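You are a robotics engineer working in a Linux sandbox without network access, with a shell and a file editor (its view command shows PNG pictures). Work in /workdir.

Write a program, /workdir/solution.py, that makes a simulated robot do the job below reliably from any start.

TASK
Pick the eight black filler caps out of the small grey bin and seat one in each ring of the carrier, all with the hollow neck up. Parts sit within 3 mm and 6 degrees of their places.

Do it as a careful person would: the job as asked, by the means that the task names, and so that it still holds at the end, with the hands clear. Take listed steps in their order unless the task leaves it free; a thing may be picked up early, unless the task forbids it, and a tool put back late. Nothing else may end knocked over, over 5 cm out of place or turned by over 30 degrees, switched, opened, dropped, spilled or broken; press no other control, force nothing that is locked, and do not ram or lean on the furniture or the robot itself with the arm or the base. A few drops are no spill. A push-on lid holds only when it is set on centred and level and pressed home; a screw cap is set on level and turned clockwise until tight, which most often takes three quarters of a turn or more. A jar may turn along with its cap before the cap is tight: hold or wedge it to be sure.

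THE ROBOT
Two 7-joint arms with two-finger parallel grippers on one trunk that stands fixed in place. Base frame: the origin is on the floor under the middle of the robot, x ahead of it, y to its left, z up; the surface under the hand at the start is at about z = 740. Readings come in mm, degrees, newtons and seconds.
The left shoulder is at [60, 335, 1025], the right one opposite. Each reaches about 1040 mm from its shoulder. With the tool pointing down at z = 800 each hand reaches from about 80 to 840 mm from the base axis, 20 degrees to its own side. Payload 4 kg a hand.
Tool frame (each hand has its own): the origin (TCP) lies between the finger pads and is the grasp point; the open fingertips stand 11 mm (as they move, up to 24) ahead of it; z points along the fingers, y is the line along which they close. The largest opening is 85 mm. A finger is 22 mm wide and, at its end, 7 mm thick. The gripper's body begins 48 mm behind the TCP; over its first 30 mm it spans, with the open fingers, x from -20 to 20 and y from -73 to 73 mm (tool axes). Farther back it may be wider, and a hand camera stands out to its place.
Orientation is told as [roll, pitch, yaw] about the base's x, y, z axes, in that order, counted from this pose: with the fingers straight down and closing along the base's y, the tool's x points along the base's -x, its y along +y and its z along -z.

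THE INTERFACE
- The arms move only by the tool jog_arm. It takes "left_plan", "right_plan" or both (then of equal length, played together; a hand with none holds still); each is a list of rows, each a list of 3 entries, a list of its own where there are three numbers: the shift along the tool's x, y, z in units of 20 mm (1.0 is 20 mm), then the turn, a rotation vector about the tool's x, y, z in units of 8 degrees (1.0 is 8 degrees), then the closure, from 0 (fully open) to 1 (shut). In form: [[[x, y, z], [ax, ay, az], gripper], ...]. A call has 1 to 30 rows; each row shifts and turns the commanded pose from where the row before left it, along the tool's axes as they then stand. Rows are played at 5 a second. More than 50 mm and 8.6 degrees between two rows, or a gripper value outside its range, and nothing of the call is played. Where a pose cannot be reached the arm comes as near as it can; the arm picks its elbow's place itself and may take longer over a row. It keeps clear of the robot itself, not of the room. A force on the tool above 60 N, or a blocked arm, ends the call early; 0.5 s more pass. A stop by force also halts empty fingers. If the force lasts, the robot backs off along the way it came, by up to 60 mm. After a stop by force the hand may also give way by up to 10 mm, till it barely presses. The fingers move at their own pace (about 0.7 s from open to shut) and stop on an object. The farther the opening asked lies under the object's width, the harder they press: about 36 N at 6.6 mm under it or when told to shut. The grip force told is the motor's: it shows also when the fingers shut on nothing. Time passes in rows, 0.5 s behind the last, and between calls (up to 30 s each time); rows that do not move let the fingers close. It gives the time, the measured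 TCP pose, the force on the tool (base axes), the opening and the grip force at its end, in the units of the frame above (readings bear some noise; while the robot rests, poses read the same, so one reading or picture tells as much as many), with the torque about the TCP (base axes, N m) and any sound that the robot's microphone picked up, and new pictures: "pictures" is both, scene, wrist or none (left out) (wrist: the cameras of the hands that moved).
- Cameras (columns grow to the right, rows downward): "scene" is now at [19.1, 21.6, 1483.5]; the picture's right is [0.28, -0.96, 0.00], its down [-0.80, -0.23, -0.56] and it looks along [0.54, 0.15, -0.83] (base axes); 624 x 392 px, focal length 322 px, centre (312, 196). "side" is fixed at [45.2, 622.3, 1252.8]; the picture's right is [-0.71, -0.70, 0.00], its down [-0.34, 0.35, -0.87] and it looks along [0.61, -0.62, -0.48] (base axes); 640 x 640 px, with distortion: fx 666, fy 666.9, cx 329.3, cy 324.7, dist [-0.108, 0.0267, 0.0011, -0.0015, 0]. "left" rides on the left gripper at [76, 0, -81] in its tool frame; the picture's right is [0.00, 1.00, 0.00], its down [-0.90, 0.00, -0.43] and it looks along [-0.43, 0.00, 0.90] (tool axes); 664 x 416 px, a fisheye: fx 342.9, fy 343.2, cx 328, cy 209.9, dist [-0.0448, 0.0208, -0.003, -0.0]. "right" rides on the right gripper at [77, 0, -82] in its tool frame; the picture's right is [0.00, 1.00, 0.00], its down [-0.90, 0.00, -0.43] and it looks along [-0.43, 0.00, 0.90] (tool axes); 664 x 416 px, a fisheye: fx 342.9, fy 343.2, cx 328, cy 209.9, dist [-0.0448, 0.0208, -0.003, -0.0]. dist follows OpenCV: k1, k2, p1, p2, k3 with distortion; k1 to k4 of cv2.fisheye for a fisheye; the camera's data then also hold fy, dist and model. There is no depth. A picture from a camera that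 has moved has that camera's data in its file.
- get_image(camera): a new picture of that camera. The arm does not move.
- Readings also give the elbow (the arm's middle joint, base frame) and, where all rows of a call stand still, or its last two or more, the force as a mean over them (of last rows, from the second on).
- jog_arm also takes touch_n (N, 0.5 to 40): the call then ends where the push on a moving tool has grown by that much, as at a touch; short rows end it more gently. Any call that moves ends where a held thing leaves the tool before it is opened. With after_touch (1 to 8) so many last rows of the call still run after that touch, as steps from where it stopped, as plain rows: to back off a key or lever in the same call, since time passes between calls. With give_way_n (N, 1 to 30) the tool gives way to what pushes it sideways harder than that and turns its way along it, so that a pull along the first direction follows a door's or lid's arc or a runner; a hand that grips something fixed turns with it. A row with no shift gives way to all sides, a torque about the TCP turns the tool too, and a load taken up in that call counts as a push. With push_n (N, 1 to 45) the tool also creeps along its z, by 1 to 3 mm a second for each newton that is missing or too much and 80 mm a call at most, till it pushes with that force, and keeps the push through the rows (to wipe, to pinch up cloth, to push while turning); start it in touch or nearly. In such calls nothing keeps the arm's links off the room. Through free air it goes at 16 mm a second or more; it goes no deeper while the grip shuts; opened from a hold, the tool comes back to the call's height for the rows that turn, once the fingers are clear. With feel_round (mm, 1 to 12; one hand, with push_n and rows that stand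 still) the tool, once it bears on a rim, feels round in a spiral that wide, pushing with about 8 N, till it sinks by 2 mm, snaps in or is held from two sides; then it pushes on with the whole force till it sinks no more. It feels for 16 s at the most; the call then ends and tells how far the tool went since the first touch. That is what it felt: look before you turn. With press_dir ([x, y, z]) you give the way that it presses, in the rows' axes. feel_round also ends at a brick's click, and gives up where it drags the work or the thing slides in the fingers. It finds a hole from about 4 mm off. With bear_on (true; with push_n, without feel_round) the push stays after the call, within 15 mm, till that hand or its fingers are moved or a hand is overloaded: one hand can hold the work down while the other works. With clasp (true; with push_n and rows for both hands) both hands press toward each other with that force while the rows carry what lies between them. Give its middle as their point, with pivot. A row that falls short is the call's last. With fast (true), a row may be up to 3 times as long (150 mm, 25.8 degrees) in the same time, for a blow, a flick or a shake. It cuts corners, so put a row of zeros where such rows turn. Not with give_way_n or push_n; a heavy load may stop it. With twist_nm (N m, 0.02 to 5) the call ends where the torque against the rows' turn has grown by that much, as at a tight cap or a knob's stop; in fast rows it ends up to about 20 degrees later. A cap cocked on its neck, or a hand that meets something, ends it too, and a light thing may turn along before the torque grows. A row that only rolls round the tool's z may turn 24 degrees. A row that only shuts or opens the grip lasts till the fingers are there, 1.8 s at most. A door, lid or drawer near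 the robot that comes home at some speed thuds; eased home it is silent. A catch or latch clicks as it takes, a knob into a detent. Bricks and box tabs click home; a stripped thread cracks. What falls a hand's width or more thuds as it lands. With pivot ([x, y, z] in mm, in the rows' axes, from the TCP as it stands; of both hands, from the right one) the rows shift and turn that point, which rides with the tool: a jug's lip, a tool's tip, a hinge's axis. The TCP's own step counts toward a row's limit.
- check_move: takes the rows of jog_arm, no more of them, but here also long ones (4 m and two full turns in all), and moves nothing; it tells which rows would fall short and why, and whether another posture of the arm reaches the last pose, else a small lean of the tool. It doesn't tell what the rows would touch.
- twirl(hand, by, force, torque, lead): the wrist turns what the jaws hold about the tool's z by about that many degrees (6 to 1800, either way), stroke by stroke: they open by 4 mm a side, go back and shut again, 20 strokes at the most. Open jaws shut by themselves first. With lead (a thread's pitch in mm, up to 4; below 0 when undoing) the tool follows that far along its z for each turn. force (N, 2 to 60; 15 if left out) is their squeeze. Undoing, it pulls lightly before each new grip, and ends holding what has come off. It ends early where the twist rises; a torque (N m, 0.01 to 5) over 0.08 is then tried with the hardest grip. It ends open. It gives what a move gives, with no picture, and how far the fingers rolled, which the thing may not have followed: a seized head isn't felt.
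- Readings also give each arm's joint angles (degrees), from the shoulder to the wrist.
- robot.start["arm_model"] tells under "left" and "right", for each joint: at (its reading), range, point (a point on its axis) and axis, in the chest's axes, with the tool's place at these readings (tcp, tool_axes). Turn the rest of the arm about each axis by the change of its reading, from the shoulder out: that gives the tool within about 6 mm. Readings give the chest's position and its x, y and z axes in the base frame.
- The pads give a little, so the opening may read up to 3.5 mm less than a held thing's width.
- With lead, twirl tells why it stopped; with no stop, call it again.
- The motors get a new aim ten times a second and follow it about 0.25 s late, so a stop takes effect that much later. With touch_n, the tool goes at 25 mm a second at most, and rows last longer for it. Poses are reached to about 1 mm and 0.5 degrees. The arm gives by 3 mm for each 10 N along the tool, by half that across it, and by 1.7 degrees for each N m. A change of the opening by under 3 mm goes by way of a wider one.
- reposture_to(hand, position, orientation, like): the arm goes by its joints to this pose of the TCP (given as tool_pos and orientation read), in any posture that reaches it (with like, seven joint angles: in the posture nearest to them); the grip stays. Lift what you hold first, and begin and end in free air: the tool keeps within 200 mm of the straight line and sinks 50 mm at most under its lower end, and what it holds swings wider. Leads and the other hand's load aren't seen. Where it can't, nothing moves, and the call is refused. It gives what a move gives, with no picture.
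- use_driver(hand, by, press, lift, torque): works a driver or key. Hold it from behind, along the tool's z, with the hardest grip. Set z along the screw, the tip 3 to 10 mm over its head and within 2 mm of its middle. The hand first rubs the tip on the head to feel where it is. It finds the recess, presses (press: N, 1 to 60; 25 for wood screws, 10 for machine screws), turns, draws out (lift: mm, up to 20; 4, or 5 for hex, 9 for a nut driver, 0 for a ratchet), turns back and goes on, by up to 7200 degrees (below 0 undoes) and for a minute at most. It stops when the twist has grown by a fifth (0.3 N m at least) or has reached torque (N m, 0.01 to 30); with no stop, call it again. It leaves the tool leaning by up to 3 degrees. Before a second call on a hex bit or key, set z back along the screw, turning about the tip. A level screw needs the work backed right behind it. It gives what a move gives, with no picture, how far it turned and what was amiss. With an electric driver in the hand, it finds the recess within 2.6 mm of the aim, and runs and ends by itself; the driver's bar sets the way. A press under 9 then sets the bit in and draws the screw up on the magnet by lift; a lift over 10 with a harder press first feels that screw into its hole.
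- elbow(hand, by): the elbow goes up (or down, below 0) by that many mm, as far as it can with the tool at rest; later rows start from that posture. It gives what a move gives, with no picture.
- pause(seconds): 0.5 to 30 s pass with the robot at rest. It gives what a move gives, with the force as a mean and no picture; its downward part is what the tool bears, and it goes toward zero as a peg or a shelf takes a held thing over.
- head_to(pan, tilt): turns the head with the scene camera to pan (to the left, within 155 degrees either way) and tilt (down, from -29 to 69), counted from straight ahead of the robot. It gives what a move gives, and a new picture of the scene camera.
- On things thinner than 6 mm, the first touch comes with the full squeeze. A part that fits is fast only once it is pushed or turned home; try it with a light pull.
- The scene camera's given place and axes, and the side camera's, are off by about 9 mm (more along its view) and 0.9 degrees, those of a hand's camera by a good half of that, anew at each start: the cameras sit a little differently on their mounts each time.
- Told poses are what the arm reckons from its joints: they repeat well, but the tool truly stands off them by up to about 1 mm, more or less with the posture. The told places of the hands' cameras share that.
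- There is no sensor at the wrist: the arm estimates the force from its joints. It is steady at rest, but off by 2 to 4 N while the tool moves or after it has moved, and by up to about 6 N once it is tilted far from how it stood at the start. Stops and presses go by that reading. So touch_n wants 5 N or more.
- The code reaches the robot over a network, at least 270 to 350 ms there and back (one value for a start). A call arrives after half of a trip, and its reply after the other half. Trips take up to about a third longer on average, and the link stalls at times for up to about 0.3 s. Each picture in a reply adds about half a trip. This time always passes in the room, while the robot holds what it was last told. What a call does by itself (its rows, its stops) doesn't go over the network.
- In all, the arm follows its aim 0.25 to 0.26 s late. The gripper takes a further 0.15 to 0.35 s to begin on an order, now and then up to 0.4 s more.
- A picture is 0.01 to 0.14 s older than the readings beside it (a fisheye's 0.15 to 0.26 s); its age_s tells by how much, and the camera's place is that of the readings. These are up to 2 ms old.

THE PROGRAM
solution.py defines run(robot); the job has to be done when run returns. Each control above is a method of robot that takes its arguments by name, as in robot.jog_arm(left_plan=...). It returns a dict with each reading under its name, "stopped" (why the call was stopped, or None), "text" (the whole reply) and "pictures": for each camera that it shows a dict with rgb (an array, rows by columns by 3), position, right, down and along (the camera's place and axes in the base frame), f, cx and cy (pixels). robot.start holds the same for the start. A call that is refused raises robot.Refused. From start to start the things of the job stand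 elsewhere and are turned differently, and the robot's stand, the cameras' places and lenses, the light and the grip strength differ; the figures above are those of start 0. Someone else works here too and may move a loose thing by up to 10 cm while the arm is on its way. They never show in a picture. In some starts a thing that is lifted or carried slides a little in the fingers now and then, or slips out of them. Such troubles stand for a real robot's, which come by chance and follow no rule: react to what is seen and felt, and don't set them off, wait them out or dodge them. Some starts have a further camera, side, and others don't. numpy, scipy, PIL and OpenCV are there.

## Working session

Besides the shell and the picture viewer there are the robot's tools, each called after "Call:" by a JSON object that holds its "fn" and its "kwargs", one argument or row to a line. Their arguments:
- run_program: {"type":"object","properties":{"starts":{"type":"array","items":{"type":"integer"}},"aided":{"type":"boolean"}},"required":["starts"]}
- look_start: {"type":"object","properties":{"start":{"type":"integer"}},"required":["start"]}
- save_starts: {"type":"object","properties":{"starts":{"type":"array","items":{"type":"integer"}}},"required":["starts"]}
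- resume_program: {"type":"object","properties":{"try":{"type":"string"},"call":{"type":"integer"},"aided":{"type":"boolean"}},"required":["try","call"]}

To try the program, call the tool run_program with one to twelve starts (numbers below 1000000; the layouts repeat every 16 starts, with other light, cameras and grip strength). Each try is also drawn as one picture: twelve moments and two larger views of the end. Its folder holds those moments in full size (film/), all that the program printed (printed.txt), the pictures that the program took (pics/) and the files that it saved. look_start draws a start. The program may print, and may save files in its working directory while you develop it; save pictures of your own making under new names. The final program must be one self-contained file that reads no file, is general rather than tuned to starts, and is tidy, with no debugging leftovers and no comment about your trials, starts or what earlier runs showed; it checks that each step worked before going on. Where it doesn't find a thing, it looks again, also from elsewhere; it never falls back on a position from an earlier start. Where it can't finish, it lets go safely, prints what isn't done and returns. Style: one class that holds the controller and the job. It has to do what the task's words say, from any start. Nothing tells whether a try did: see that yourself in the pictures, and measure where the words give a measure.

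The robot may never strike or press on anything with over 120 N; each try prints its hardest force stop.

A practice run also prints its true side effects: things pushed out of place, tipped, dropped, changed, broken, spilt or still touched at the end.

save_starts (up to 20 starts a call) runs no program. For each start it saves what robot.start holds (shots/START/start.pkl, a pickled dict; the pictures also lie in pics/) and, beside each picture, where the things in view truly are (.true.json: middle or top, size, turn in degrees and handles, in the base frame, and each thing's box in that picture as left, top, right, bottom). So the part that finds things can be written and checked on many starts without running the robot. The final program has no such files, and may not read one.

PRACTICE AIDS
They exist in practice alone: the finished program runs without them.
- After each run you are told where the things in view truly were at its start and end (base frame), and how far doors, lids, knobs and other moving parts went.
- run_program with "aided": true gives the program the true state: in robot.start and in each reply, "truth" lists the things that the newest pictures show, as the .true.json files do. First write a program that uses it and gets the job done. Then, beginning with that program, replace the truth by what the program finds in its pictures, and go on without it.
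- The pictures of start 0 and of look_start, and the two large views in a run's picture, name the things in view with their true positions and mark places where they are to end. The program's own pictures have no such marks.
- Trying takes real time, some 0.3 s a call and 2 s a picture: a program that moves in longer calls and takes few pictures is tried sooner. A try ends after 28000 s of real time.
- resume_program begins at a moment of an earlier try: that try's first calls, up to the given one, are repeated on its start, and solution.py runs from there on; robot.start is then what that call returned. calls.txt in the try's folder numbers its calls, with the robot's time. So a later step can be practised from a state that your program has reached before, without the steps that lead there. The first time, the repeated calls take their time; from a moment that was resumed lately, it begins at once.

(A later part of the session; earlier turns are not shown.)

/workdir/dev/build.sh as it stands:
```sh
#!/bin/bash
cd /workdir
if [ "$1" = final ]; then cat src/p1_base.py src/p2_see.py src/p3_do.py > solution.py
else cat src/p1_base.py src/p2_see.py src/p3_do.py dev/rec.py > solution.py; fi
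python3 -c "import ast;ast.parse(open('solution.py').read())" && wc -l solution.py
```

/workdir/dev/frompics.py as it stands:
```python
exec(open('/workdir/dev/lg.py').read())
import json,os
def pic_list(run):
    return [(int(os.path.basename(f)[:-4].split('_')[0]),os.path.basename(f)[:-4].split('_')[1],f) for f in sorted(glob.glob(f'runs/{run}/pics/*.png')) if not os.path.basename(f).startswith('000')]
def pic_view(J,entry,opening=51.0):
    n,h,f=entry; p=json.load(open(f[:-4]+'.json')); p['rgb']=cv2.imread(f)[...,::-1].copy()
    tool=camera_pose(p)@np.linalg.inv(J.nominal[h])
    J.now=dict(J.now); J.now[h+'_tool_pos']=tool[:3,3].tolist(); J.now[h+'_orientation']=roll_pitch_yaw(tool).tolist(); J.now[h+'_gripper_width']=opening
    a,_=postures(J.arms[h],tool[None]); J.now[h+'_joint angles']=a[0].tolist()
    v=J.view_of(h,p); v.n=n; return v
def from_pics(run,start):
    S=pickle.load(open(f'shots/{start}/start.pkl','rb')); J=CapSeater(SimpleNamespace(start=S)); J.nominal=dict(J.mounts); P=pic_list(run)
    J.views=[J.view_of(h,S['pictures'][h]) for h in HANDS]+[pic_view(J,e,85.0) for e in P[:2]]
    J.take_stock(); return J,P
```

```bash
cd /workdir; cat dev/t_phantom.py; cat /tmp/chk.py; ls runs 2>/dev/null | tail -5; ls -d */ | head -40
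```

```text
"""Caps identified near the front edge in recorded views: real ones and phantoms."""
exec(open('/workdir/dev/frompics.py').read())
VERB=os.environ.get('VERB')
def near_only(J):
    orig=CapSeater.spots_in
    J.spots_in=lambda v: (lambda s: s[s[:,0]<345])(orig(J,v))
def trial(J,V,truths,name):
    near_only(J); real=ph=poss=0; out=[]
    for i,(v,T) in enumerate(zip(V,truths)):
        J.map_obstacles(v); J.views=V[max(0,i-2):i+1]; J.caps=[]
        J.find_caps(v)
        for c in J.caps:
            p=c.pose[:3,3]; eye=v.pose[:3,3]
            hit=eye[0]+(p[0]-eye[0])*(eye[2]-J.table_z)/(eye[2]-p[2])-J.table_front
            ok=any(np.linalg.norm(p-t)<20 for t in T)
            oth=[i for i in J.things() if i is not c]; sa,ca=support(c.views,c,oth); se,ce=support(c.views,c,oth+[J.floor()])
            E=[visible_outline(w,c,oth+[J.floor()]) for w in c.views]; N=np.vstack([e.normals[e.part==0] for e in E])
            if VERB and (not ok or ce[0]<0.9*ca[0]): print('   ','real' if ok else 'PHAN',v.n,'x-front',round(p[0]-J.table_front),'lands',round(hit),'views',len(c.views),'all %.2f/%d excl %.2f/%d share %.2f normal %.2f'%(sa[0],ca[0],se[0],ce[0],ce[0]/ca[0],np.linalg.norm(N.mean(0))))
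            real+=ok; ph+=not ok; out.append((ok,hit))
            if not ok and not VERB: print('  phantom',name,v.n,p,int(axis_angle(c.pose,shift())),'front',J.table_front,'sight lands',round(hit),len(c.views))
    print(name,'front',J.table_front,'real',real,'phantoms',ph,'real land at',sorted(round(h) for o,h in out if o)[:6],flush=True)
for run in sys.argv[1:]:
    if os.path.exists(f'runs/{run}/log.pkl'):
        J,L=surveyed(run); V=[];TT=[]
        for n,e in enumerate(L):
            if e[0]=='get_image' and e[2]['pictures'][e[1]['camera']]['position'][0]<600:
                v=view_at(J,L,n); v.n=n; T=[np.array(t['centre']) for t in e[2].get('truth') or [] if 'cap' in t['name']]
                if any(t[2]>800 and t[0]<400 for t in T): continue
                V.append(v); TT.append(T)
    else:
        J,P=from_pics(run,int(run.split('start')[1])); J.filled=set(range(8))
        V=[v for v in (pic_view(J,e,57.0) for e in P if json.load(open(e[2][:-4]+'.json'))['position'][0]<560)]; TT=[[np.array([213,-69,763])] if '1010' in run else []]*len(V)
    trial(J,V,TT,run)
import numpy as np
D={1012:((585,224,163),[(642,273),(681,127),(489,321),(719,249),(565,297),(451,198),(528,175),(603,151)]),
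1013:((604,271,83),[(672,303),(545,319),(653,145),(683,383),(663,224),(537,239),(526,160),(556,398)]),
1014:((593,242,101),[(648,293),(507,348),(679,136),(632,372),(663,215),(538,190),(553,112),(523,269)]),
1015:((585,264,-176),[(630,204),(701,338),(710,209),(470,193),(461,320),(540,326),(549,197),(621,332)]),
1016:((578,264,-17),[(635,315),(675,168),(481,360),(712,291),(558,337),(522,215),(445,239),(598,191)]),
1017:((585,92,12),[(716,55),(689,179),(610,163),(482,4),(638,38),(532,146),(559,21),(454,130)]),
1018:((551,261,-28),[(617,297),(556,186),(475,374),(687,260),(627,148),(414,260),(546,335),(486,223)]),
1019:((563,235,64),[(602,171),(673,314),(488,226),(568,98),(452,154),(556,371),(638,243),(523,299)]),
1020:((543,95,14),[(441,5),(489,148),(644,185),(519,24),(597,43),(411,129),(674,62),(567,167)]),
1021:((633,373,105),[(685,428),(724,273),(542,473),(665,504),(601,240),(581,319),(705,351),(561,396)]),
1022:((563,159,126),[(582,25),(488,154),(684,100),(544,294),(637,165),(535,88),(590,229),(441,218)]),
1023:((563,249,91),[(625,370),(497,368),(627,210),(629,130),(502,128),(501,208),(627,290),(499,288)])}
R=np.array([(x,y) for y in(-64,64) for x in(-120,-40,40,120)],float)
for s,((x,y,a),C) in D.items():
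    a=np.radians(a); W=R@np.array([[np.cos(a),np.sin(a)],[-np.sin(a),np.cos(a)]])+(x,y)
    d=np.linalg.norm(np.array(C)[:,None]-W,axis=2)
    print(s,'rings',len(set(d.argmin(1))),'max off %.1f'%d.min(1).max())
036_start1031
036_start1032
036_start1033
036_start1034
036_start1035
dev/
pics/
runs/
shots/
src/
src_008b/
src_009/
src_010/
src_011/
src_012/
src_013/
src_014/
src_015/
src_016/
start0/
v/
```

```bash
cd /workdir; mkdir -p src_017; cp src/*.py src_017/; dev/build.sh final; awk 'length>100' solution.py | wc -l; timeout 550 python3 dev/t_phantom.py 036_start1025 033_start202 029_start1010 2>&1 | tail -20
```

```text
1580 solution.py
0
036_start1025 front 233.0 real 0 phantoms 0 real land at []
033_start202 front 191.0 real 5 phantoms 0 real land at [-2, 0, 6, 6, 19]
029_start1010 front 194.0 real 1 phantoms 0 real land at [-6]
```

```bash
cd /workdir; cat src/p1_base.py
```

```text
"""Seat eight filler caps, neck up, in the rings of a carrier.

The hand cameras are calibrated on the finger pads and on the things in view.
Carrier, bin and caps are found by fitting their outlines to the pictures.
A cap that lies neck up is taken by the neck. Any other is taken by the flange
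or the rib and turned over by passing it to the other hand.

Lengths are in mm, angles in degrees, and poses are 4 x 4 matrices.
"""

import warnings
from types import SimpleNamespace

import cv2
import numpy as np
from scipy import ndimage
from scipy.spatial.distance import cdist
from scipy.spatial.transform import Rotation

HANDS = ("left", "right")
OTHER = {"left": "right", "right": "left"}
SIDE = {"left": 1.0, "right": -1.0}
POINTING_DOWN = np.diag([-1.0, 1.0, -1.0, 1.0])
FULL_OPENING = 85.0
ROUGH_TABLE_Z = 740.0
TRAVEL_HEIGHT = 145.0  # of the TCP over the table
APPROACH = 50.0  # from the last look at a cap to the grasp
STANDOFF = 70.0  # between the hands before and after a cap is passed on
ARM_GAP = 185.0  # between the middle lines of the two arms
ELBOW_MARGIN = 12.0  # a stretched elbow has no reach to spare
PLAIN = 0.55  # the least score of an outline that is really there
MOST_STEPS, MOST_TROUBLES = 120, 12

# A cap's frame: origin in its middle, z toward the neck's mouth, x along the rib.
CAP_END = 17.5
FLANGE_R, FLANGE_LOW, FLANGE_HIGH = 26.7, -8.7, -3.6
NECK_R, MOUTH_R, MOUTH_Z = 18.9, 15.3, 16.7
BOSS_R, BORE_R, BOSS_Z = 6.5, 3.85, 7.45  # the small tube inside the neck
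# How a cap can lie: lean, height of its middle, yaws.
RESTS = ((180.0, 17.5, [0]),  # on its mouth
         (0.0, 17.5, [0]),  # upright on its rib
         (18.4, 17.5, range(0, 360, 30)),  # on its rib and its flange
         (113.0, 23.4, range(0, 360, 20)))  # on its side

# The carrier's frame: origin under its middle, x along the rows.
RINGS = np.array([(x, y) for y in (-64.0, 64.0) for x in (-120.0, -40.0, 40.0, 120.0)])
RING_R, RING_WALL_R, LEDGE_R = 33.4, 29.2, 23.7
RING_LOW, LEDGE_Z, RING_HIGH = 48.8, 53.7, 63.0
SEAT_Z = 63.0  # of a seated cap's middle
PERCHES = np.vstack([RINGS, [(-80, 0), (0, 0), (80, 0)]])  # a cap can also lie between the arms

BIN_HALF, BIN_HIGH, BIN_WALL, BIN_FLOOR = 150.0, 60.0, 3.0, 5.0

# Ways to hold a cap. The pads meet it at the height contact and reach past that by depth.
# The hand comes from the neck's side (facing 180) or the rib's, with this opening, at one
# of the spins about the cap's axis and one of the tilts about its own closing line.
# The holds by the lip only serve to get a cap out of a tight place.
NECK = SimpleNamespace(width=38.2, opening=51.0, facing=180.0, contact=9.0, depth=6.5,
                       spins=range(0, 360, 15), tilts=range(-30, 31, 10), cost=0.0)
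FLANGE = SimpleNamespace(width=53.8, opening=63.0, facing=0.0, contact=-6.0, depth=13.0,
                         spins=range(0, 360, 15), tilts=range(-90, 91, 10), cost=4.0)
RIB = SimpleNamespace(width=6.0, opening=20.0, facing=0.0, contact=-13.0, depth=4.2,
                      spins=(0, 180), tilts=range(-20, 21, 10), cost=12.0)
LIPS = [SimpleNamespace(width=38.2, opening=51.0, facing=180.0, contact=13.5, depth=depth,
                        spins=range(0, 360, 15), tilts=range(-90, 91, 10), cost=cost)
        for depth, cost in ((5.0, 20.0), (2.0, 26.0))]

# Where a hand surveys the table from: x, y toward its own side, and yaw.
LOOKOUTS = ((610, 190, 180), (520, 260, 110), (690, 90, 180), (640, 400, 160), (380, 150, 180),
            (190, 150, 0))

PARKING = {"left": (330, 530), "right": (345, -420)}  # the right side has a wall

# By how much a fit may shift a thing along x, y, z and turn it about them.
FIXED = (1e-4,) * 6
MOUNT_PLAY = (5.0, 5.0, 8.0, 0.7, 0.7, 0.7)
LYING_PLAY = (5.0, 5.0, 0.3, 0.7, 0.7, 20.0)
STANDING_PLAY = (2.0, 2.0, 0.2, 0.02, 0.02, 1.0)
HELD_PLAY = (0.3, 0.3, 0.3, 0.1, 0.1, 0.1)
SLID_PLAY = (1.0, 0.5, 1.0, 0.5, 2.0, 0.5)
SEATED_PLAY = (2.0, 2.0, 1.0, 2.0, 2.0, 1e-4)

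# The part of the table that is mapped, as cells.
CELL = 3.0
MAP_X, MAP_Y = np.arange(101.0, 1100.0, CELL), np.arange(-810.0, 810.0, CELL)
FLOOR_WITHIN = 340.0  # up to this x, whatever is not table is floor


# --- Poses -------------------------------------------------------------------

def unit(v):
    return v / np.maximum(np.linalg.norm(v, axis=-1, keepdims=True), 1e-9)


def shift(x=0.0, y=0.0, z=0.0):
    """Translations; the arguments may be arrays."""
    offset = np.stack(np.broadcast_arrays(x, y, z), -1)
    pose = np.tile(np.eye(4), offset.shape[:-1] + (1, 1))
    pose[..., :3, 3] = offset
    return pose


def turn(x=0.0, y=0.0, z=0.0):
    """Rotations by rotation vectors; the arguments may be arrays."""
    vector = np.stack(np.broadcast_arrays(x, y, z), -1)
    pose = np.tile(np.eye(4), vector.shape[:-1] + (1, 1))
    matrices = Rotation.from_rotvec(vector.reshape(-1, 3), degrees=True).as_matrix()
    pose[..., :3, :3] = matrices.reshape(vector.shape + (3,))
    return pose


def turn_between(a, b):
    """The rotation vector, in the axes of a, that turns pose a into pose b."""
    return Rotation.from_matrix(a[:3, :3].T @ b[:3, :3]).as_rotvec(degrees=True)


def to_world(pose, points):
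    return points @ np.swapaxes(pose[..., :3, :3], -1, -2) + pose[..., None, :3, 3]


def to_local(pose, points):
    return (points - pose[:3, 3]) @ pose[:3, :3]


def distance(a, b):
    return np.linalg.norm(a[..., :3, 3] - b[..., :3, 3], axis=-1)


def axis_angle(a, b):
    """The angle between the z axes of two poses."""
    return np.degrees(np.arccos(np.clip((a[..., :3, 2] * b[..., :3, 2]).sum(-1), -1, 1)))


def aligned(pose, like):
    """A pose turned about its own z so that it is as near as can be to another."""
    x, y = like[:3, 0] @ pose[:3, :2]
    return pose @ turn(z=np.degrees(np.arctan2(y, x)))


def combinations(*values):
    return [grid.ravel() for grid in np.meshgrid(*values, indexing="ij")]


def straight_path(start, goal, step):
    """Poses from start (left out) to goal, at most step mm and 8 degrees apart."""
    rotation = turn_between(start, goal)
    count = max(1.0, distance(start, goal) / step, np.linalg.norm(rotation) / 8.0)
    part = np.linspace(0.0, 1.0, int(np.ceil(count)) + 1)[1:]
    path = start @ turn(*np.outer(rotation, part))
    path[:, :3, 3] = start[:3, 3] + np.outer(part, goal[:3, 3] - start[:3, 3])
    return path


def roll_pitch_yaw(pose):
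    with warnings.catch_warnings():
        warnings.simplefilter("ignore")  # gimbal lock does no harm here
        return Rotation.from_matrix((pose @ POINTING_DOWN)[:3, :3]).as_euler("xyz", degrees=True)


# --- The arms ----------------------------------------------------------------

def arm_model(start, hand):
    """An arm's joint axes and tool pose in the base frame, at the start's angles."""
    model = start["arm_model"][hand]
    chest = shift(*start["chest position"])
    chest[:3, :3] = np.transpose(start["chest axes"])
    tool = shift(*model["tcp"])
    tool[:3, :3] = Rotation.from_matrix(np.transpose(model["tool_axes"])).as_matrix()
    axes = unit(np.array(model["axis"]) @ chest[:3, :3].T)
    limits = np.array(model["range"])
    limits[3, 0] += ELBOW_MARGIN
    return SimpleNamespace(
        at=np.array(model["at"]), limits=limits, tool=chest @ tool,
        points=to_world(chest, np.array(model["point"])), axes=axes,
        crosses=[np.cross(np.eye(3), axis) for axis in axes])


def forward(arm, angles):
    """Tool poses, joint places and joint axes for rows of joint angles."""
    change = np.radians(angles - arm.at)[..., None, None]
    link = np.tile(np.eye(4), (len(angles), 1, 1))
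    points, axes = [], []
    for i, cross in enumerate(arm.crosses):
        points.append(link[:, :3, :3] @ arm.points[i] + link[:, :3, 3])
        axes.append(link[:, :3, :3] @ arm.axes[i])
        link[:, :3, :3] = link[:, :3, :3] @ (
            np.eye(3) + np.sin(change[:, i]) * cross + (1 - np.cos(change[:, i])) * (cross @ cross))
        link[:, :3, 3] = points[-1] - link[:, :3, :3] @ arm.points[i]
    return link @ arm.tool, np.stack(points, 1), np.stack(axes, 1)


def inverse(arm, goals, angles, rounds, elbow_up=False):
    """Joint angles for tool poses by least joint motion, and what is left short."""
    for _ in range(rounds):
        tools, points, axes = forward(arm, angles)
        twist = Rotation.from_matrix(goals[:, :3, :3] @ np.swapaxes(tools[:, :3, :3], 1, 2))
        error = np.hstack([(goals - tools)[:, :3, 3] / 300, twist.as_rotvec()])
        columns = np.concatenate([np.cross(axes, tools[:, None, :3, 3] - points) / 300, axes], 2)
        if elbow_up:
            columns[:, 2] = 0
        normal = np.swapaxes(columns, 1, 2) @ columns + 1e-3 * np.eye(6)
        step = (columns @ np.linalg.solve(normal, error[..., None]))[..., 0]
        angles = angles + np.degrees(step / np.maximum(1, 2 * np.abs(step).max(1, keepdims=True)))
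    return angles, 300 * np.linalg.norm(error, axis=1)


def joint_room(arm, angles):
    """How far the joint nearest to an end of its range is from it."""
    return np.minimum(angles - arm.limits[:, 0], arm.limits[:, 1] - angles).min(-1)


def arm_points(arm, angles):
    """Points along the middle line of an arm and at its camera, for rows of joint angles."""
    tools, points, _ = forward(arm, angles)
    joints = [points[:, 1], points[:, 3], points[:, 5], tools[:, :3, 3],
              (tools @ shift(70, 0, -92))[:, :3, 3]]
    return np.hstack([np.linspace(a, b, 6, axis=1) for a, b in zip(joints, joints[1:])])


def postures(arm, goals):
    """Elbow-up joint angles for tool poses, and their joint room (-99: out of reach)."""
    length = np.linalg.norm(arm.tool[:3, 3] - arm.points[5])
    wrist = goals[:, :3, 3] - length * goals[:, :3, 2] - arm.points[1]
    angles = np.tile([0.0, 45.0, 0.0, 75.0, 0.0, 65.0, 0.0], (len(goals), 1))
    angles[:, 0] = np.degrees(np.arctan2(wrist[:, 1], wrist[:, 0])) * arm.axes[0, 2]
    tools = forward(arm, angles)[0]
    across = goals[:, :3, 0]
    angles[:, 6] = (np.sign(arm.axes[6] @ arm.tool[:3, 2]) * np.degrees(np.arctan2(
        (across * tools[:, :3, 1]).sum(1), (across * tools[:, :3, 0]).sum(1))))
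    angles, short = inverse(arm, goals, angles, 14, elbow_up=True)
    angles = (angles + 180) % 360 - 180
    return angles, np.where(short < 1.0, joint_room(arm, angles), -99.0)


# --- Shapes ------------------------------------------------------------------
# A shape is made of upright tubes (x, y, low z, high z, inner r, outer r) and of
# boxes (low corner, high corner). Its edges are rows of a point and a tangent.

def shape(tubes=(), boxes=(), edges=(), flanks=(), mouth=None, boss=None):
    boxes = np.array(boxes, float).reshape(-1, 2, 3)
    size = max([np.linalg.norm(np.abs(box).max(0)) for box in boxes]
               + [np.hypot(np.hypot(x, y) + outer, max(-low, high))
                  for x, y, low, high, _, outer in tubes])
    return SimpleNamespace(tubes=list(tubes), boxes=boxes, edges=list(edges), flanks=flanks,
                           mouth=mouth, boss=boss, size=size)


def circle(x, y, z, radius, count, first=0.0, last=360.0):
    angle = np.radians(first + (last - first) * (np.arange(count) + 0.5) / count)
    cos, sin = np.cos(angle), np.sin(angle)
    return np.stack([x + radius * cos, y + radius * sin, z + 0 * cos, -sin, cos, 0 * cos], 1)


def segment(start, end, count):
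    start, end = np.array(start, float), np.array(end, float)
    part = (np.arange(count)[:, None] + 0.5) / count
    return np.hstack([start + part * (end - start), np.tile(unit(end - start), (count, 1))])


def cap_shape():
    rims = [(FLANGE_LOW, FLANGE_R), (FLANGE_HIGH, FLANGE_R), (15.4, NECK_R), (17.0, 17.7)]
    return shape(
        tubes=[(0, 0, FLANGE_LOW, FLANGE_HIGH, 0, FLANGE_R), (0, 0, FLANGE_HIGH, 3, 0, 18.2),
               (0, 0, 3, 15.4, 0, NECK_R), (0, 0, 15.4, 17.0, 0, 17.7)],
        edges=[circle(0, 0, z, radius, 48) for z, radius in rims],
        flanks=[(FLANGE_LOW, FLANGE_HIGH, FLANGE_R, 2), (4, 14, NECK_R, 4)],
        mouth=circle(0, 0, MOUTH_Z, MOUTH_R, 32),
        boss=np.vstack([circle(0, 0, BOSS_Z, BOSS_R, 16) * (1, 1, 1, -1, -1, -1),
                        circle(0, 0, BOSS_Z, BORE_R, 10)]))


def carrier_shape():
    tubes, edges = [], []
    rims = [(RING_LOW, RING_R), (RING_LOW, LEDGE_R), (LEDGE_Z, LEDGE_R),
            (RING_HIGH, RING_WALL_R), (RING_HIGH, RING_R)]
    for x, y in RINGS:
        gap = 90 * np.sign(y)
        tubes += [(x, y, RING_LOW, LEDGE_Z, LEDGE_R, RING_R),
                  (x, y, LEDGE_Z, RING_HIGH, RING_WALL_R, RING_R)]
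        edges += [circle(x, y, z, radius, 24, gap + 48, gap + 312) for z, radius in rims]
    arms = [((x - 11, -33, 46), (x + 11, 33, 57)) for x in RINGS[:4, 0]]
    return shape(tubes, arms, edges)


def bin_shape():
    outer, inner, boxes = BIN_HALF, BIN_HALF - BIN_WALL, []
    for low, high in ((-outer, -inner), (inner, outer)):
        boxes += [((low, -outer, 0), (high, outer, BIN_HIGH)),
                  ((-outer, low, 0), (outer, high, BIN_HIGH))]
    ends = np.array([(inner, 15 - inner, BIN_HIGH), (inner, inner - 15, BIN_HIGH)])
    mouth = np.vstack([segment(*to_world(turn(z=yaw), ends), 40) for yaw in (0, 90, 180, 270)])
    return shape(boxes=boxes + [((-outer, -outer, 0), (outer, outer, BIN_FLOOR))], mouth=mouth)


def fingertip(opening):
    """How far the fingertips stand ahead of the TCP: they swing on links."""
    return 11.0 + 0.93 * (np.sqrt(57.1 ** 2 - (opening / 2 - 4.9) ** 2) - 43.0)


def gripper_shape(opening):
    """Pads, their backs, the knuckles and the links, then the body."""
    tip, boxes = fingertip(opening), []
    for half, inner, outer, near, far in ((11, 0, 6.5, 0, 38), (7.5, 6.5, 13.5, 6, 42),
                                          (14, 0, 33, 41, 58), (20, -3, 31, 56, 75)):
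        inner, outer = opening / 2 + inner, opening / 2 + outer
        boxes += [((-half, inner, tip - far), (half, outer, tip - near)),
                  ((-half, -outer, tip - far), (half, -inner, tip - near))]
    return shape([(0, 0, -150, -78, 0, 42)], boxes + [((-20, -73, -90), (20, 73, -48))])


def pads_shape(opening):
    tip, edges = fingertip(opening), []
    for y in (-opening / 2, opening / 2):
        edges += [segment((-6, y, tip), (6, y, tip), 12),
                  segment((-11, y, tip - 5), (-11, y, tip - 33), 20)]
    return shape(boxes=gripper_shape(opening).boxes[:2], edges=edges)


def hand_spheres(opening):
    """Spheres (x, y, z, radius) in the tool frame that outline the hand and its camera."""
    spheres = []
    for low, high in gripper_shape(opening).boxes:
        for x, y in zip(*combinations((low[0], high[0]), (low[1], high[1]))):
            spheres += [(x, y, z, 0) for z in np.linspace(low[2], high[2], 7)]
        for x in (low[0], high[0]):
            count = int((high[1] - low[1]) / 7) + 2
            spheres += [(x, y, high[2], 0) for y in np.linspace(low[1], high[1], count)[1:-1]]
    spheres += [(0, 0, z, 48) for z in range(-100, -320, -35)]
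< truncated lines 329-387 >
...in
        at = np.stack([np.minimum(np.maximum(-b / a, enter), leave), enter, leave])
        radius = np.sqrt(np.abs(a * at * at + 2 * b * at + origin @ origin))
        met |= (enter <= leave) & (radius[0] <= outer + grow) & (radius.max(0) >= inner - grow)
    for low, high in form.boxes:
        first, second = (low - grow - eye) / sight, (high + grow - eye) / sight
        met |= (np.maximum(np.minimum(first, second).max(1), 0)
                <= np.minimum(np.maximum(first, second).min(1), limit))
    return met


def outline(form, pose, eye):
    """A shape's edges as seen from eye: points, and normals from dark to light.

    Their part is 0 on the silhouette, 1 on the mouth and 2 on the boss; trust tells
    how sharp each is.
    """
    eye, edges = to_local(pose, eye), [np.zeros((0, 6))] + form.edges
    for low, high, radius, count in form.flanks:
        spread = np.arccos(radius / max(np.hypot(*eye[:2]), radius))
        for angle in np.arctan2(eye[1], eye[0]) + np.array([-spread, spread]):
            x, y = radius * np.cos(angle), radius * np.sin(angle)
            edges.append(segment((x, y, low), (x, y, high), count))
    parts = [np.vstack(edges)]
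    if form.mouth is not None and eye[2] - form.mouth[0, 2] > 0.3 * np.linalg.norm(eye):
        parts.append(form.mouth)
        if form.boss is not None:
            at_mouth = form.boss[:, :2] + eye[:2] * (MOUTH_Z - BOSS_Z) / (eye[2] - BOSS_Z)
            parts.append(form.boss[np.linalg.norm(at_mouth, axis=1) < MOUTH_R - 2])
    edges = np.vstack(parts)
    part = np.repeat(range(len(parts)), [len(each) for each in parts])
    points, inside = edges[:, :3], part > 0
    normals = np.cross(unit(points - eye), edges[:, 3:])
    normals, crosswise = unit(normals), np.linalg.norm(normals, axis=1) > 0.45
    ahead = sight_meets(form, shift(), eye, points + 0.3 * normals)
    behind = sight_meets(form, shift(), eye, points - 0.3 * normals)
    normals[ahead & ~inside] *= -1
    trust = np.ones(len(points))
    if form.boss is not None:  # the mouth's edge is rounded, and wanders with the light
        trust[part == 1] = 0.05
    edges = SimpleNamespace(points=to_world(pose, points), normals=normals @ pose[:3, :3].T,
                            part=part, trust=trust)
    return selected(edges, crosswise & ((ahead != behind) | inside))


def selected(edges, keep):
    return SimpleNamespace(**{name: values[keep] for name, values in vars(edges).items()})


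# --- Pictures ----------------------------------------------------------------

def project(view, points):
    """Pixels of points in a fisheye view."""
    local = to_local(view.pose, points)
    radius = np.maximum(np.hypot(local[..., 0], local[..., 1]), 1e-9)
    angle = np.minimum(np.arctan2(radius, local[..., 2]), 1.6)
    bent = angle * np.polyval(view.lens, angle * angle)
    return local[..., :2] * (bent / radius)[..., None] * view.focal + view.centre


def sights(view, pixels):
    """Points 1 mm from the camera on the lines of sight of pixels."""
    flat = (pixels - view.centre) / view.focal
    angle = bent = np.maximum(np.linalg.norm(flat, axis=-1, keepdims=True), 1e-9)
    for _ in range(5):
        angle = bent / np.polyval(view.lens, angle * angle)
    return to_world(view.pose, np.hstack([flat * np.sin(angle) / bent, np.cos(angle)]))


def sample(image, pixels):
    """An image's values at pixels; 0 outside it."""
    flat = pixels.reshape(-1, 2)
    rows = np.vstack([flat, np.zeros((-len(flat) % 256 + 256, 2))]).astype(np.float32)
    values = cv2.remap(image, rows.reshape(-1, 256, 2), None, cv2.INTER_LINEAR)
    return values.ravel()[:len(flat)].reshape(pixels.shape[:-1])


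def coarse_mask(view, test):
    """A picture-sized mask from a test of the line of sight of every fourth pixel."""
    height, width = view.grey.shape
    rows, columns = combinations(np.arange(1.5, height, 4), np.arange(1.5, width, 4))
    mask = test(sights(view, np.stack([columns, rows], 1))).reshape(len(np.unique(rows)), -1)
    return cv2.resize(mask.astype(np.float32), (width, height))


def nearest_edges(view, edges, reach):
    """The rising edge across each outline point, within reach pixels.

    Gives its offset in pixels, its contrast, and the pixels per mm along the normal.
    """
    points, normals = edges.points, edges.normals
    pixels = project(view, points)
    tangents = unit(np.cross(normals, points - view.pose[:3, 3]))
    along = unit(project(view, points + tangents) - pixels)
    across = along[:, ::-1] * (-1, 1)
    scale = ((project(view, points + normals) - pixels) * across).sum(1)
    across *= np.sign(scale)[:, None]
    steps = np.arange(-reach - 1, reach + 1.1, 0.5)
    line = pixels[:, None] + across[:, None] * steps[:, None]
    profile = sum(sample(view.grey, line + side * along[:, None]) for side in (-1, 0, 1)) / 3
    slope, steps = profile[:, 2:] - profile[:, :-2], steps[1:-1]
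    best = np.argmax((slope * np.exp(-0.5 * (steps / reach) ** 2))[:, 1:-1], 1) + 1
    before, peak, after = (slope[np.arange(len(best)), best + i] for i in (-1, 0, 1))
    fine = np.clip((before - after) / np.minimum(before - 2 * peak + after, -1e-6), -2, 2) / 4
    level = profile[np.arange(len(best)), best + 1]
    return steps[best] + fine, peak / (np.abs(level) + 12), np.abs(scale)


def edge_score(view, edges, width, moves=None):
    """How plainly, up to 1, the picture turns from dark to light at edges, for each of moves."""
    points = edges.points if moves is None else edges.points + moves[:, None]
    inner = sample(view.grey, project(view, points - width * edges.normals))
    outer = sample(view.grey, project(view, points + width * edges.normals))
    return np.clip((outer - inner) / (outer + inner + 24) / 0.3, -0.5, 1)


def map_points(z):
    return np.stack(np.broadcast_arrays(MAP_X[:, None], MAP_Y, z), -1)


def best_match(layer, pattern, yaws):
    """Slide and turn pattern(x, y) over the map layer(yaw): the best score, x, y and yaw."""
    span = np.arange(-75, 76) * CELL
    grid = np.stack(np.broadcast_arrays(span[:, None], span, 0.0), -1)
    matches = []
    for yaw in yaws:
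        local = to_local(turn(z=yaw), grid)
        kernel = pattern(local[..., 0], local[..., 1]).astype(np.float32)
        kernel /= np.where(kernel > 0, (kernel > 0).sum(), (kernel < 0).sum())
        score = cv2.filter2D(layer(yaw).astype(np.float32), -1, kernel.astype(np.float32),
                             borderType=cv2.BORDER_CONSTANT)
        i, j = np.unravel_index(score.argmax(), score.shape)
        matches.append((score[i, j], MAP_X[i], MAP_Y[j], yaw))
    return max(matches)


def carrier_pattern(x, y):
    """1 on the carrier's rings and arms, -1 on the light ground beside them."""
    radius = np.min([np.hypot(x - ring_x, y - ring_y) for ring_x, ring_y in RINGS], 0)
    from_arm = np.min([np.abs(x - ring_x) for ring_x in RINGS[:4, 0]], 0)
    dark = ((radius > LEDGE_R) & (radius < RING_R) & (np.abs(y) < 88)
            | (from_arm < 9) & (np.abs(y) < 33))
    light = (radius > RING_R + 4) & (radius < RING_R + 14) & ((from_arm > 15) | (np.abs(y) > 64))
    return dark * 1.0 - light


def bin_pattern(x, y):
    """1 on the two sides of the bin's rim that cross its x axis, -1 on the other two."""
    on_rim = np.abs(np.maximum(np.abs(x), np.abs(y)) - BIN_HALF + BIN_WALL) < 6
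    return on_rim * np.sign(np.abs(x) - np.abs(y))


def camera_pose(picture):
    pose = shift(*picture["position"])
    axes = np.transpose([picture["right"], picture["down"], picture["along"]])
    pose[:3, :3] = Rotation.from_matrix(axes).as_matrix()
    return pose


def in_sight(view, points, things=(), but=None):
    """Which points lie in the picture, with no hand or dark thing in line with them."""
    pixels = project(view, points)
    seen = ((pixels > 4) & (pixels < np.array(view.grey.shape[::-1]) - 5)).all(1)
    seen &= np.linalg.norm(pixels - view.centre, axis=1) < 0.53 * view.grey.shape[1]
    for item in [*view.hands, *view.held.values(), *things]:
        if item is not but and seen.any():
            limit, grow = (1.0, 0.0) if item.form is BIN else (np.inf, 1.5)
            seen[seen] = ~sight_meets(item.form, item.pose, view.pose[:3, 3], points[seen],
                                      limit, grow)
    return seen


def visible_outline(view, item, things=()):
    edges = outline(item.form, item.pose, view.pose[:3, 3])
    if all(item.form is not form for form in (CAP, CARRIER, BIN)):
        return edges
    seen = in_sight(view, edges.points, things, item)
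    if item.form is CAP:
        seen[edges.part > 0] = in_sight(view, edges.points[edges.part > 0], but=item)
    return selected(edges, seen)


def support(views, item, things=()):
    """The mean edge scores and the point counts of a cap's silhouette, mouth and boss."""
    sums, counts = np.zeros(3), np.zeros(3)
    for view in views:
        edges = visible_outline(view, item, things)
        pixel = distance(view.pose, item.pose) / view.focal[0]
        sums += np.bincount(edges.part, edge_score(view, edges, max(1.2, 1.5 * pixel)), 3)
        counts += np.bincount(edges.part, minlength=3)
    return sums / np.maximum(counts, 1), counts


def rounded(views, cap, things):
    """Whether the silhouette in sight bends so far that no straight edge can mimic it."""
    edges = [visible_outline(view, cap, things) for view in views]
    normals = np.vstack([each.normals[each.part == 0] for each in edges])
    return np.linalg.norm(normals.mean(0)) < 0.78


def best_placed(poses, offsets, views, things):
    """Poses of a cap, each moved by the one of offsets that suits the views best; best first."""
    ranking = []
    for pose in poses:
        total, count = 0, 20
        for view in views:
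            edges = visible_outline(view, thing(CAP, pose), things)
            total = total + edge_score(view, edges, 2.2, offsets).sum(1)
            count += len(edges.points)
        ranking.append((total.max() / count, shift(*offsets[total.argmax()]) @ pose))
    return [pose for _, pose in sorted(ranking, key=lambda trial: -trial[0])]


def unexplained(view, things):
    """A picture that is 1 where it is dark for no known reason, and -4 where it is light."""
    free = coarse_mask(view, lambda points: in_sight(view, points, things))
    return np.where(view.grey > 0.4 * np.percentile(view.grey, 80), -4, free).astype(np.float32)


def cover_score(view, image, pose, offsets):
    """How well a cap, moved by each of offsets, covers an image and matches the mouth seen."""
    eye = view.pose[:3, 3]
    across = np.linalg.svd((pose[:3, 3] - eye)[None])[2][1:]
    points = pose[:3, 3] + np.transpose(combinations(*[np.arange(-30, 31, 3.0)] * 2)) @ across
    points = points[sight_meets(CAP, pose, eye, points)]
    area = (170 / np.linalg.norm(pose[:3, 3] + offsets - eye, axis=1)) ** 2
    edges = outline(CAP, pose, eye)
    return (area * sample(image, project(view, points + offsets[:, None])).sum(1)
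            + 3 * (edge_score(view, selected(edges, edges.part == 1), 1.8, offsets) - 0.5).sum(1))


def edge_rates(frame, edges):
    """How far edges move along their normals for small shifts and turns of a frame."""
    normals = edges.normals @ frame[:3, :3]
    return np.hstack([normals, np.radians(np.cross(to_local(frame, edges.points), normals))])


def mapped(view, image, z):
    """An image laid on the plane at height z, and where that is not hidden by a hand."""
    if view.clear is None:
        view.clear = coarse_mask(view, lambda points: in_sight(view, points))
        view.clear = cv2.erode(view.clear, np.ones((5, 5)))
    pixels = project(view, map_points(z))
    return sample(image, pixels), sample(view.clear, pixels) > 0.99


def cell_of(points):
    cells = np.rint((points[..., :2] - (MAP_X[0], MAP_Y[0])) / CELL).astype(int)
    return (np.clip(cells[..., 0], 0, len(MAP_X) - 1), np.clip(cells[..., 1], 0, len(MAP_Y) - 1))


def disc(outer, inner=-1.0):
    span = np.arange(-int(outer / CELL), int(outer / CELL) + 1) * CELL
    radius = np.hypot(span[:, None], span)
    return ((radius <= outer) & (radius > inner)).astype(np.uint8)


def dark_spots(view, floor):
    """Places over the table where something dark of a cap's size is seen, the plainest first."""
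    eye, edge = view.pose[:3, 3], floor.pose[:3, 3]
    z = edge[2] + 23
    level, seen = mapped(view, np.log(view.grey + 12), z)
    seen[MAP_X < np.interp(z, (edge[2], eye[2]), (edge[0], eye[0]))] = False
    means, enough = [], True
    for kernel in (disc(20), disc(43, 33)):
        kernel = kernel / kernel.sum()
        share = cv2.filter2D(seen.astype(np.float32), -1, kernel)
        means.append(cv2.filter2D(level * seen, -1, kernel) / np.maximum(share, 0.1))
        enough &= share > 0.45
    contrast = (means[1] - means[0]) * enough
    peaks = (contrast > 0.3) & (contrast == ndimage.maximum_filter(contrast, 13))
    spots = map_points(z)[peaks]
    middle = np.minimum(means[0] + 0.65 * contrast, np.log(0.55 * np.percentile(view.grey, 80)))
    plain = np.ones(len(spots), bool)
    for radii, sign, least in (((6, 11, 15), -1, 0.85), ((38,), 1, 0.65)):
        cells = cell_of(spots[:, None] + np.vstack([circle(0, 0, 0, r, 24)[:, :3] for r in radii]))
        agree = seen[cells] & (sign * (level[cells] - middle[peaks][:, None]) > 0)
        plain &= agree.sum(1) > least * seen[cells].sum(1)
    return spots[plain][np.argsort(-contrast[peaks][plain])]


def grain(view, points, first, second):
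    """The picture's slope at points along two directions, as a complex number, squared."""
    def slope(step):
        ahead, behind = (sample(view.grey, project(view, points + s * step)) for s in (1, -1))
        return np.log((ahead + 12) / (behind + 12))

    return (slope(first) + 1j * slope(second)) ** 2


def rib_seen(views, pose):
    """How plainly, up to 1, a cap's back shows a straight rib, and the rib's turn from its x."""
    x, y = combinations(*[np.arange(-15, 15.1, 0.75)] * 2)
    points = to_world(pose, shift(x, y, FLANGE_LOW - 4)[np.hypot(x, y) < 15, :3, 3])
    slopes = np.concatenate([grain(view, points[in_sight(view, points)], *pose[:3, :2].T)
                             for view in views])
    return (abs(slopes.sum()) / (np.abs(slopes).sum() + 1e-6),
            np.degrees(np.angle(slopes.sum())) / 2 + 90)


def traced(views, item, things=(), inside_only=False):
    """How plainly, up to 1, edges run along an outline, whichever side is the darker one."""
    scores = []
    for view in views:
        edges = visible_outline(view, item, things)
        edges = selected(edges, edges.part >= inside_only)
        along = unit(np.cross(edges.normals, edges.points - view.pose[:3, 3]))
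        slopes = np.array([grain(view, edges.points + aside * edges.normals, edges.normals, along)
                           for aside in (-1.2, 0, 1.2)])
        scores += list(slopes.real.sum(0) / (np.abs(slopes).sum(0) + 0.02))
    return np.sum(scores) / max(len(scores), 20)
```

```bash
cd /workdir; cat src/p2_see.py
```

```text
# --- The job -----------------------------------------------------------------

class CapSeater:
    """Looks, plans and moves. A step that goes wrong raises RuntimeError."""

    def __init__(self, robot):
        self.robot, self.now = robot, robot.start
        self.arms = {hand: arm_model(robot.start, hand) for hand in HANDS}
        self.mounts = {
            hand: np.linalg.inv(self.tool(hand)) @ camera_pose(robot.start["pictures"][hand])
            for hand in HANDS}
        self.closure = dict.fromkeys(HANDS, 0.0)
        self.held = {}  # hand: its grip, the cap's pose in its tool frame, and if that is usable
        self.table_z, self.table_front = ROUGH_TABLE_Z, MAP_X[0]
        self.carrier = self.bin = None
        self.caps, self.views = [], []  # loose caps, and the newest views
        self.filled, self.doubtful = set(), set()  # indices of PERCHES
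        self.table_seen = np.zeros((len(MAP_X), len(MAP_Y)), bool)
        self.other_seen = self.table_seen.copy()
        self.free_room = np.full(self.table_seen.shape, np.inf)
        self.calibrated = self.surveyed = False
        self.aim, self.misses = None, []  # the tool pose being tried, and those that failed

    # Readings and pictures

    def tool(self, hand):
        pose = shift(*self.now[hand + "_tool_pos"])
        pose[:3, :3] = Rotation.from_euler("xyz", self.now[hand + "_orientation"],
                                           degrees=True).as_matrix()
        return pose @ POINTING_DOWN

    def opening(self, hand):
        return self.now[hand + "_gripper_width"]

    def angles(self, hand):
        return np.array(self.now[hand + "_joint angles"])

    def view_of(self, hand, picture):
        rgb = picture["rgb"].astype(np.float32)
        red, green, blue = cv2.split(np.log(cv2.GaussianBlur(rgb, (0, 0), 2.0) + 8))
        hands = [thing(gripper_shape(self.opening(each)), self.tool(each)) for each in HANDS]
        held = {each: thing(CAP, self.tool(each) @ hold.pose) for each, hold in self.held.items()}
        return SimpleNamespace(
            hand=hand, tool=self.tool(hand), pose=self.tool(hand) @ self.mounts[hand],
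            opening=self.opening(hand), hands=hands, held=held,
            clear=None, spots=None, clipped=(rgb.max(2) > 248).astype(np.float32),
            focal=np.array([picture["f"], picture["fy"]]),
            centre=np.array([picture["cx"], picture["cy"]]),
            lens=np.append(picture["dist"][3::-1], 1.0),
            grey=cv2.GaussianBlur(rgb.mean(2), (0, 0), 0.6), green=green - (red + blue) / 2)

    def look(self, hand):
        self.take(self.robot.pause(seconds=0.5))
        view = self.view_of(hand, self.robot.get_image(camera=hand)["pictures"][hand])
        self.views = self.views[-11:] + [view]
        return view

    # Fitting outlines

    def seat_pose(self, perch):
        return self.carrier.pose @ shift(*PERCHES[perch], SEAT_Z)

    def things(self):
        seated = [thing(CAP, self.seat_pose(ring)) for ring in self.filled | self.doubtful]
        return [item for item in (self.carrier, self.bin) if item] + self.caps + seated

    def floor(self):
        return thing(FLOOR, shift(self.table_front, 0, self.table_z))

    def backdrop(self):
        """What hides a loose cap, or is too dark for its outline to show against."""
        return self.things() + [self.floor()]

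    def adjust(self, fits, reaches, things=(), axes=None, mounts=False):
        """Move things, and with mounts the cameras, till their outlines lie on the edges seen.

        fits holds a thing, its views and its play: by how much it may shift and turn
        along axes. Edges are sought within each of reaches (pixels) in turn.
        """
        play = np.ravel([each for _, _, each in fits] + [MOUNT_PLAY if mounts else FIXED] * 2)
        moved = np.zeros(len(play))
        axes = turn() if axes is None else shift(*-axes[:3, 3]) @ axes
        for reach in reaches:
            normal, pull = np.diag(play ** -2), -moved * play ** -2
            frames = [shift(*item.pose[:3, 3]) @ axes for item, _, _ in fits]
            for slot, (item, views, _) in enumerate(fits):
                for view in views:
                    edges = visible_outline(view, item, things)
                    if len(edges.points) == 0:
                        continue
                    offset, contrast, scale = nearest_edges(view, edges, reach)
                    weight = (edges.trust * np.clip(contrast / 0.15, 0, 1) ** 2
                              / (1 + (offset / (0.4 * reach)) ** 2) ** 2)
                    rows = np.zeros((len(offset), len(fits) + 2, 6))
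                    rows[:, slot] = edge_rates(frames[slot], edges)
                    rows[:, HANDS.index(view.hand) - 2] = -edge_rates(view.pose, edges)
                    rows = rows.reshape(len(offset), -1) * scale[:, None]
                    normal += rows.T @ (rows * weight[:, None])
                    pull += rows.T @ (offset * weight)
            step = np.linalg.solve(normal, pull)
            moved += step
            steps = [shift(*each[:3]) @ turn(*each[3:]) for each in step.reshape(-1, 6)]
            for (item, _, _), frame, each in zip(fits, frames, steps):
                item.pose = frame @ each @ np.linalg.inv(frame) @ item.pose
            if mounts:
                for hand, each in zip(HANDS, steps[-2:]):
                    self.remount(hand, self.mounts[hand] @ each, [v for f in fits for v in f[1]])

    def remount(self, hand, mount, views=()):
        self.mounts[hand] = mount
        for view in self.views + list(views):
            if view.hand == hand:
                view.pose, view.clear = view.tool @ mount, None

    def find_pads(self, hand):
        """Shift a hand's camera so that its open pads are where the pictures show them."""
        views = [view for view in self.views if view.hand == hand]
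        view = SimpleNamespace(**vars(views[-1]))
        view.grey = np.max([each.grey for each in views], 0)
        pads = thing(pads_shape(view.opening), view.tool)
        best = np.zeros(3)
        for step in (3.0, 0.75):
            edges = outline(pads.form, pads.pose, view.pose[:3, 3])
            grid = best + step * np.transpose(combinations(*[range(-n, n + 1) for n in (5, 5, 8)]))
            scores = edge_score(view, edges, step * 0.8, -grid @ view.pose[:3, :3].T)
            best = grid[scores.mean(1).argmax()]
        self.remount(hand, self.mounts[hand] @ shift(*best), [view])
        return pads, [view], FIXED

    # Finding things

    def search_furniture(self, views):
        """Rough poses of the carrier, by its dark rings, and of the bin, by its rim's edges."""
        dark, rim, count = 0, 0, 0.5
        for view in views:
            grey, seen = mapped(view, view.grey, self.table_z + BIN_HIGH - 1)
            slopes = grain(view, map_points(self.table_z + BIN_HIGH), *CELL * np.eye(3)[:2])
            dark += seen * (grey < 0.45 * np.percentile(view.grey, 80))
            rim += seen * slopes / (np.abs(slopes) + 0.01)
            count += seen
        _, x, y, yaw = best_match(lambda yaw: dark / count, carrier_pattern, range(0, 180, 4))
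        carrier = shift(x, y, self.table_z) @ turn(z=yaw)
        rim *= (gap_to(CARRIER_BASE, carrier, map_points(self.table_z)) > 10) / count
        _, x, y, yaw = best_match(lambda yaw: (rim * np.exp(-2j * np.radians(yaw))).real,
                                  bin_pattern, range(0, 90, 3))
        return carrier, shift(x, y, self.table_z) @ turn(z=yaw)

    def fit_furniture(self, poses, views, pads):
        """Fit carrier and bin from rough poses on; tells whether both are plainly seen."""
        carrier, box = thing(CARRIER, poses[0]), thing(BIN, poses[1])
        fits = [(item, views, (10, 10, 2, 0.1, 0.1, 4)) for item in (carrier, box)] + pads
        for reaches in ((12, 9, 6), (4, 3, 2, 2)):
            things = [carrier, box] + [thing(CAP, carrier.pose @ shift(*ring, SEAT_Z))
                                       for ring in RINGS if self.calibrated]
            self.adjust(fits, reaches, things, mounts=bool(pads))
        if min(traced(views, carrier, things), traced(views, box, things)) < PLAIN:
            return False
        self.carrier, self.bin = carrier, box
        return True

    def map_obstacles(self, view):
        """Whatever large thing hides the table, save carrier and bin, is kept away from."""
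        green, seen = mapped(view, view.green, self.table_z)
        seen &= mapped(view, view.clipped, self.table_z)[0] < 0.1
        bright = mapped(view, view.grey, self.table_z)[0] > 0.3 * np.percentile(view.grey, 80)
        neutral, greenest = np.percentile(np.append(green[seen & bright], 0), (5, 80))
        if greenest - neutral < 0.047:  # washed out, or with hardly any table in sight
            return
        table = seen & bright & (green > (neutral + greenest) / 2)
        other = seen & ~table
        points = map_points(self.table_z)[other]
        for form, item in ((BIN, self.bin), (CARRIER, self.carrier), (CARRIER_BASE, self.carrier)):
            other[other] = ~sight_meets(form, item.pose, view.pose[:3, 3], points, grow=8.0)
            points = map_points(self.table_z)[other]
        self.table_seen |= table
        self.other_seen |= other
        hidden, bar = self.other_seen & ~self.table_seen, np.ones((45, 5))
        blocked = ndimage.binary_opening(hidden, bar) | ndimage.binary_opening(hidden, bar.T)
        if blocked.any():
            self.free_room = CELL * ndimage.distance_transform_edt(~blocked)
        past_edge = (MAP_X < FLOOR_WITHIN) & (blocked[:, np.abs(MAP_Y) < 400].mean(1) > 0.3)
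        self.table_front = MAP_X[past_edge].max(initial=MAP_X[0])

    def ground_under(self, point):
        if np.abs(to_local(self.bin.pose, point)[:2]).max() < BIN_HALF:
            return self.table_z + BIN_FLOOR
        on_base = gap_to(CARRIER_BASE, self.carrier.pose, np.append(point[:2], self.table_z)) < 1
        return self.table_z + 6.0 * on_base

    def identify(self, point, views, things):
        """The cap that best explains the outlines near a point, or None."""
        offsets = np.transpose(combinations(np.arange(-12, 13, 3.0), np.arange(-12, 13, 3.0), [0]))
        trials = []
        for lean, height, yaws in RESTS:
            poses = shift(*point[:2], self.ground_under(point) + height) @ turn(z=yaws) @ turn(lean)
            trials += best_placed(poses, offsets, views, things)[:2]
        best, least = None, 0.66
        for pose in trials:
            cap = thing(CAP, pose)
            self.adjust([(cap, views, LYING_PLAY)], (5, 3, 2, 2), things)
            scores, counts = support(views, cap, things)
            if counts[1] > 10:
                face = traced(views, cap, inside_only=True)
            else:
                face = 0.9 * rib_seen(views, cap.pose)[0] if cap.pose[2, 2] < -0.9 else 0.7
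            score = (scores[0] * counts[0] / (counts[0] + 8) + 0.5 * (face - 0.7)
                     - 0.12 * (abs(cap.pose[2, 2]) < 0.7))
            if (counts[0] >= 30 and score > least and cap.pose[0, 3] > self.table_front + 10
                    and rounded(views, cap, things) and traced(views[-1:], cap, things) > PLAIN):
                best, least = cap, score
        if best:
            best.views = views
            if best.pose[2, 2] < -0.9:
                best.pose = best.pose @ turn(z=rib_seen(views, best.pose)[1])
        return best

    def identify_on_perch(self, perch, views):
        """The cap that lies askew on the carrier, or None. Dark on dark, it has few edges."""
        seat = self.seat_pose(perch)
        images = [unexplained(view, self.all_but_perch(perch)) for view in views]
        solid = to_world(self.carrier.pose, np.vstack(CARRIER.edges)[:, :3])
        solid = solid[np.linalg.norm(solid - seat[:3, 3], axis=1) < 55]
        x, y = combinations(*[np.arange(-120, 121, 20)] * 2)
        poses = (seat @ turn(x, y))[np.hypot(x, y) <= 120]
        offsets = np.transpose(combinations(*[np.arange(-n, n + 1, 4.0) for n in (20, 20, 8)]))
        for step in (10, 5, 3, 0):
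            scores = np.array([
                sum(cover_score(view, image, pose, offsets) for view, image in zip(views, images))
                + 2 * np.minimum(gap_to(CAP, pose, solid - offsets[:, None]), 0).sum(1)
                for pose in poses])
            best = (shift(*offsets[scores.argmax(1)].T) @ poses)[np.argsort(-scores.max(1))[:6]]
            steps = np.arange(-1, 2) * step
            poses = (best[:, None] @ turn(*combinations(steps, steps))).reshape(-1, 4, 4)
            offsets = np.transpose(combinations(*[np.arange(-2, 3) * step / 5] * 3))
        level_y = aligned(best[0], turn(y=90))
        return thing(CAP, level_y) if scores.max() > 30 * len(views) else None

    def spots_in(self, view):
        if view.spots is None:
            spots = dark_spots(view, self.floor())
            free = (self.free_room[cell_of(spots)] > 10) | (spots[:, 0] < FLOOR_WITHIN)
            spots = spots[free & (np.linalg.norm(spots - view.pose[:3, 3], axis=1) < 600)]
            view.spots = spots[in_sight(view, spots, [self.carrier])]
        return view.spots

    def views_showing(self, point):
        """The newest views with a dark spot at a point."""
        return [view for view in self.views
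                if (np.linalg.norm(self.spots_in(view) - point, axis=1) < 16).any()][-3:]

    def find_caps(self, view):
        """Bring the list of loose caps up to date with a view."""
        things = self.backdrop()
        self.caps = [cap for cap in self.caps if distance(view.pose, cap.pose) > 400
                     or len(visible_outline(view, cap, things).points) < 55
                     or traced([view], cap, things) > 0.3]
        for spot in self.spots_in(view):
            near = [cap for cap in self.caps if distance(cap.pose, shift(*spot)) < 33]
            if all(traced([view], cap, self.backdrop()) < PLAIN for cap in near):
                self.learn_cap(spot, near)

    def learn_cap(self, spot, replaced):
        others = [item for item in self.backdrop() if all(item is not cap for cap in replaced)]
        views = self.views_showing(spot)
        for some in [views] * bool(views) + [[view] for view in views[::-1] if len(views) > 1]:
            cap = self.identify(spot, some, others)
            if cap and traced(views[-1:], cap, others) > PLAIN:
                self.caps = [each for each in self.caps if distance(each.pose, cap.pose) > 33]
                self.caps.append(cap)
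                return cap
        return None
```

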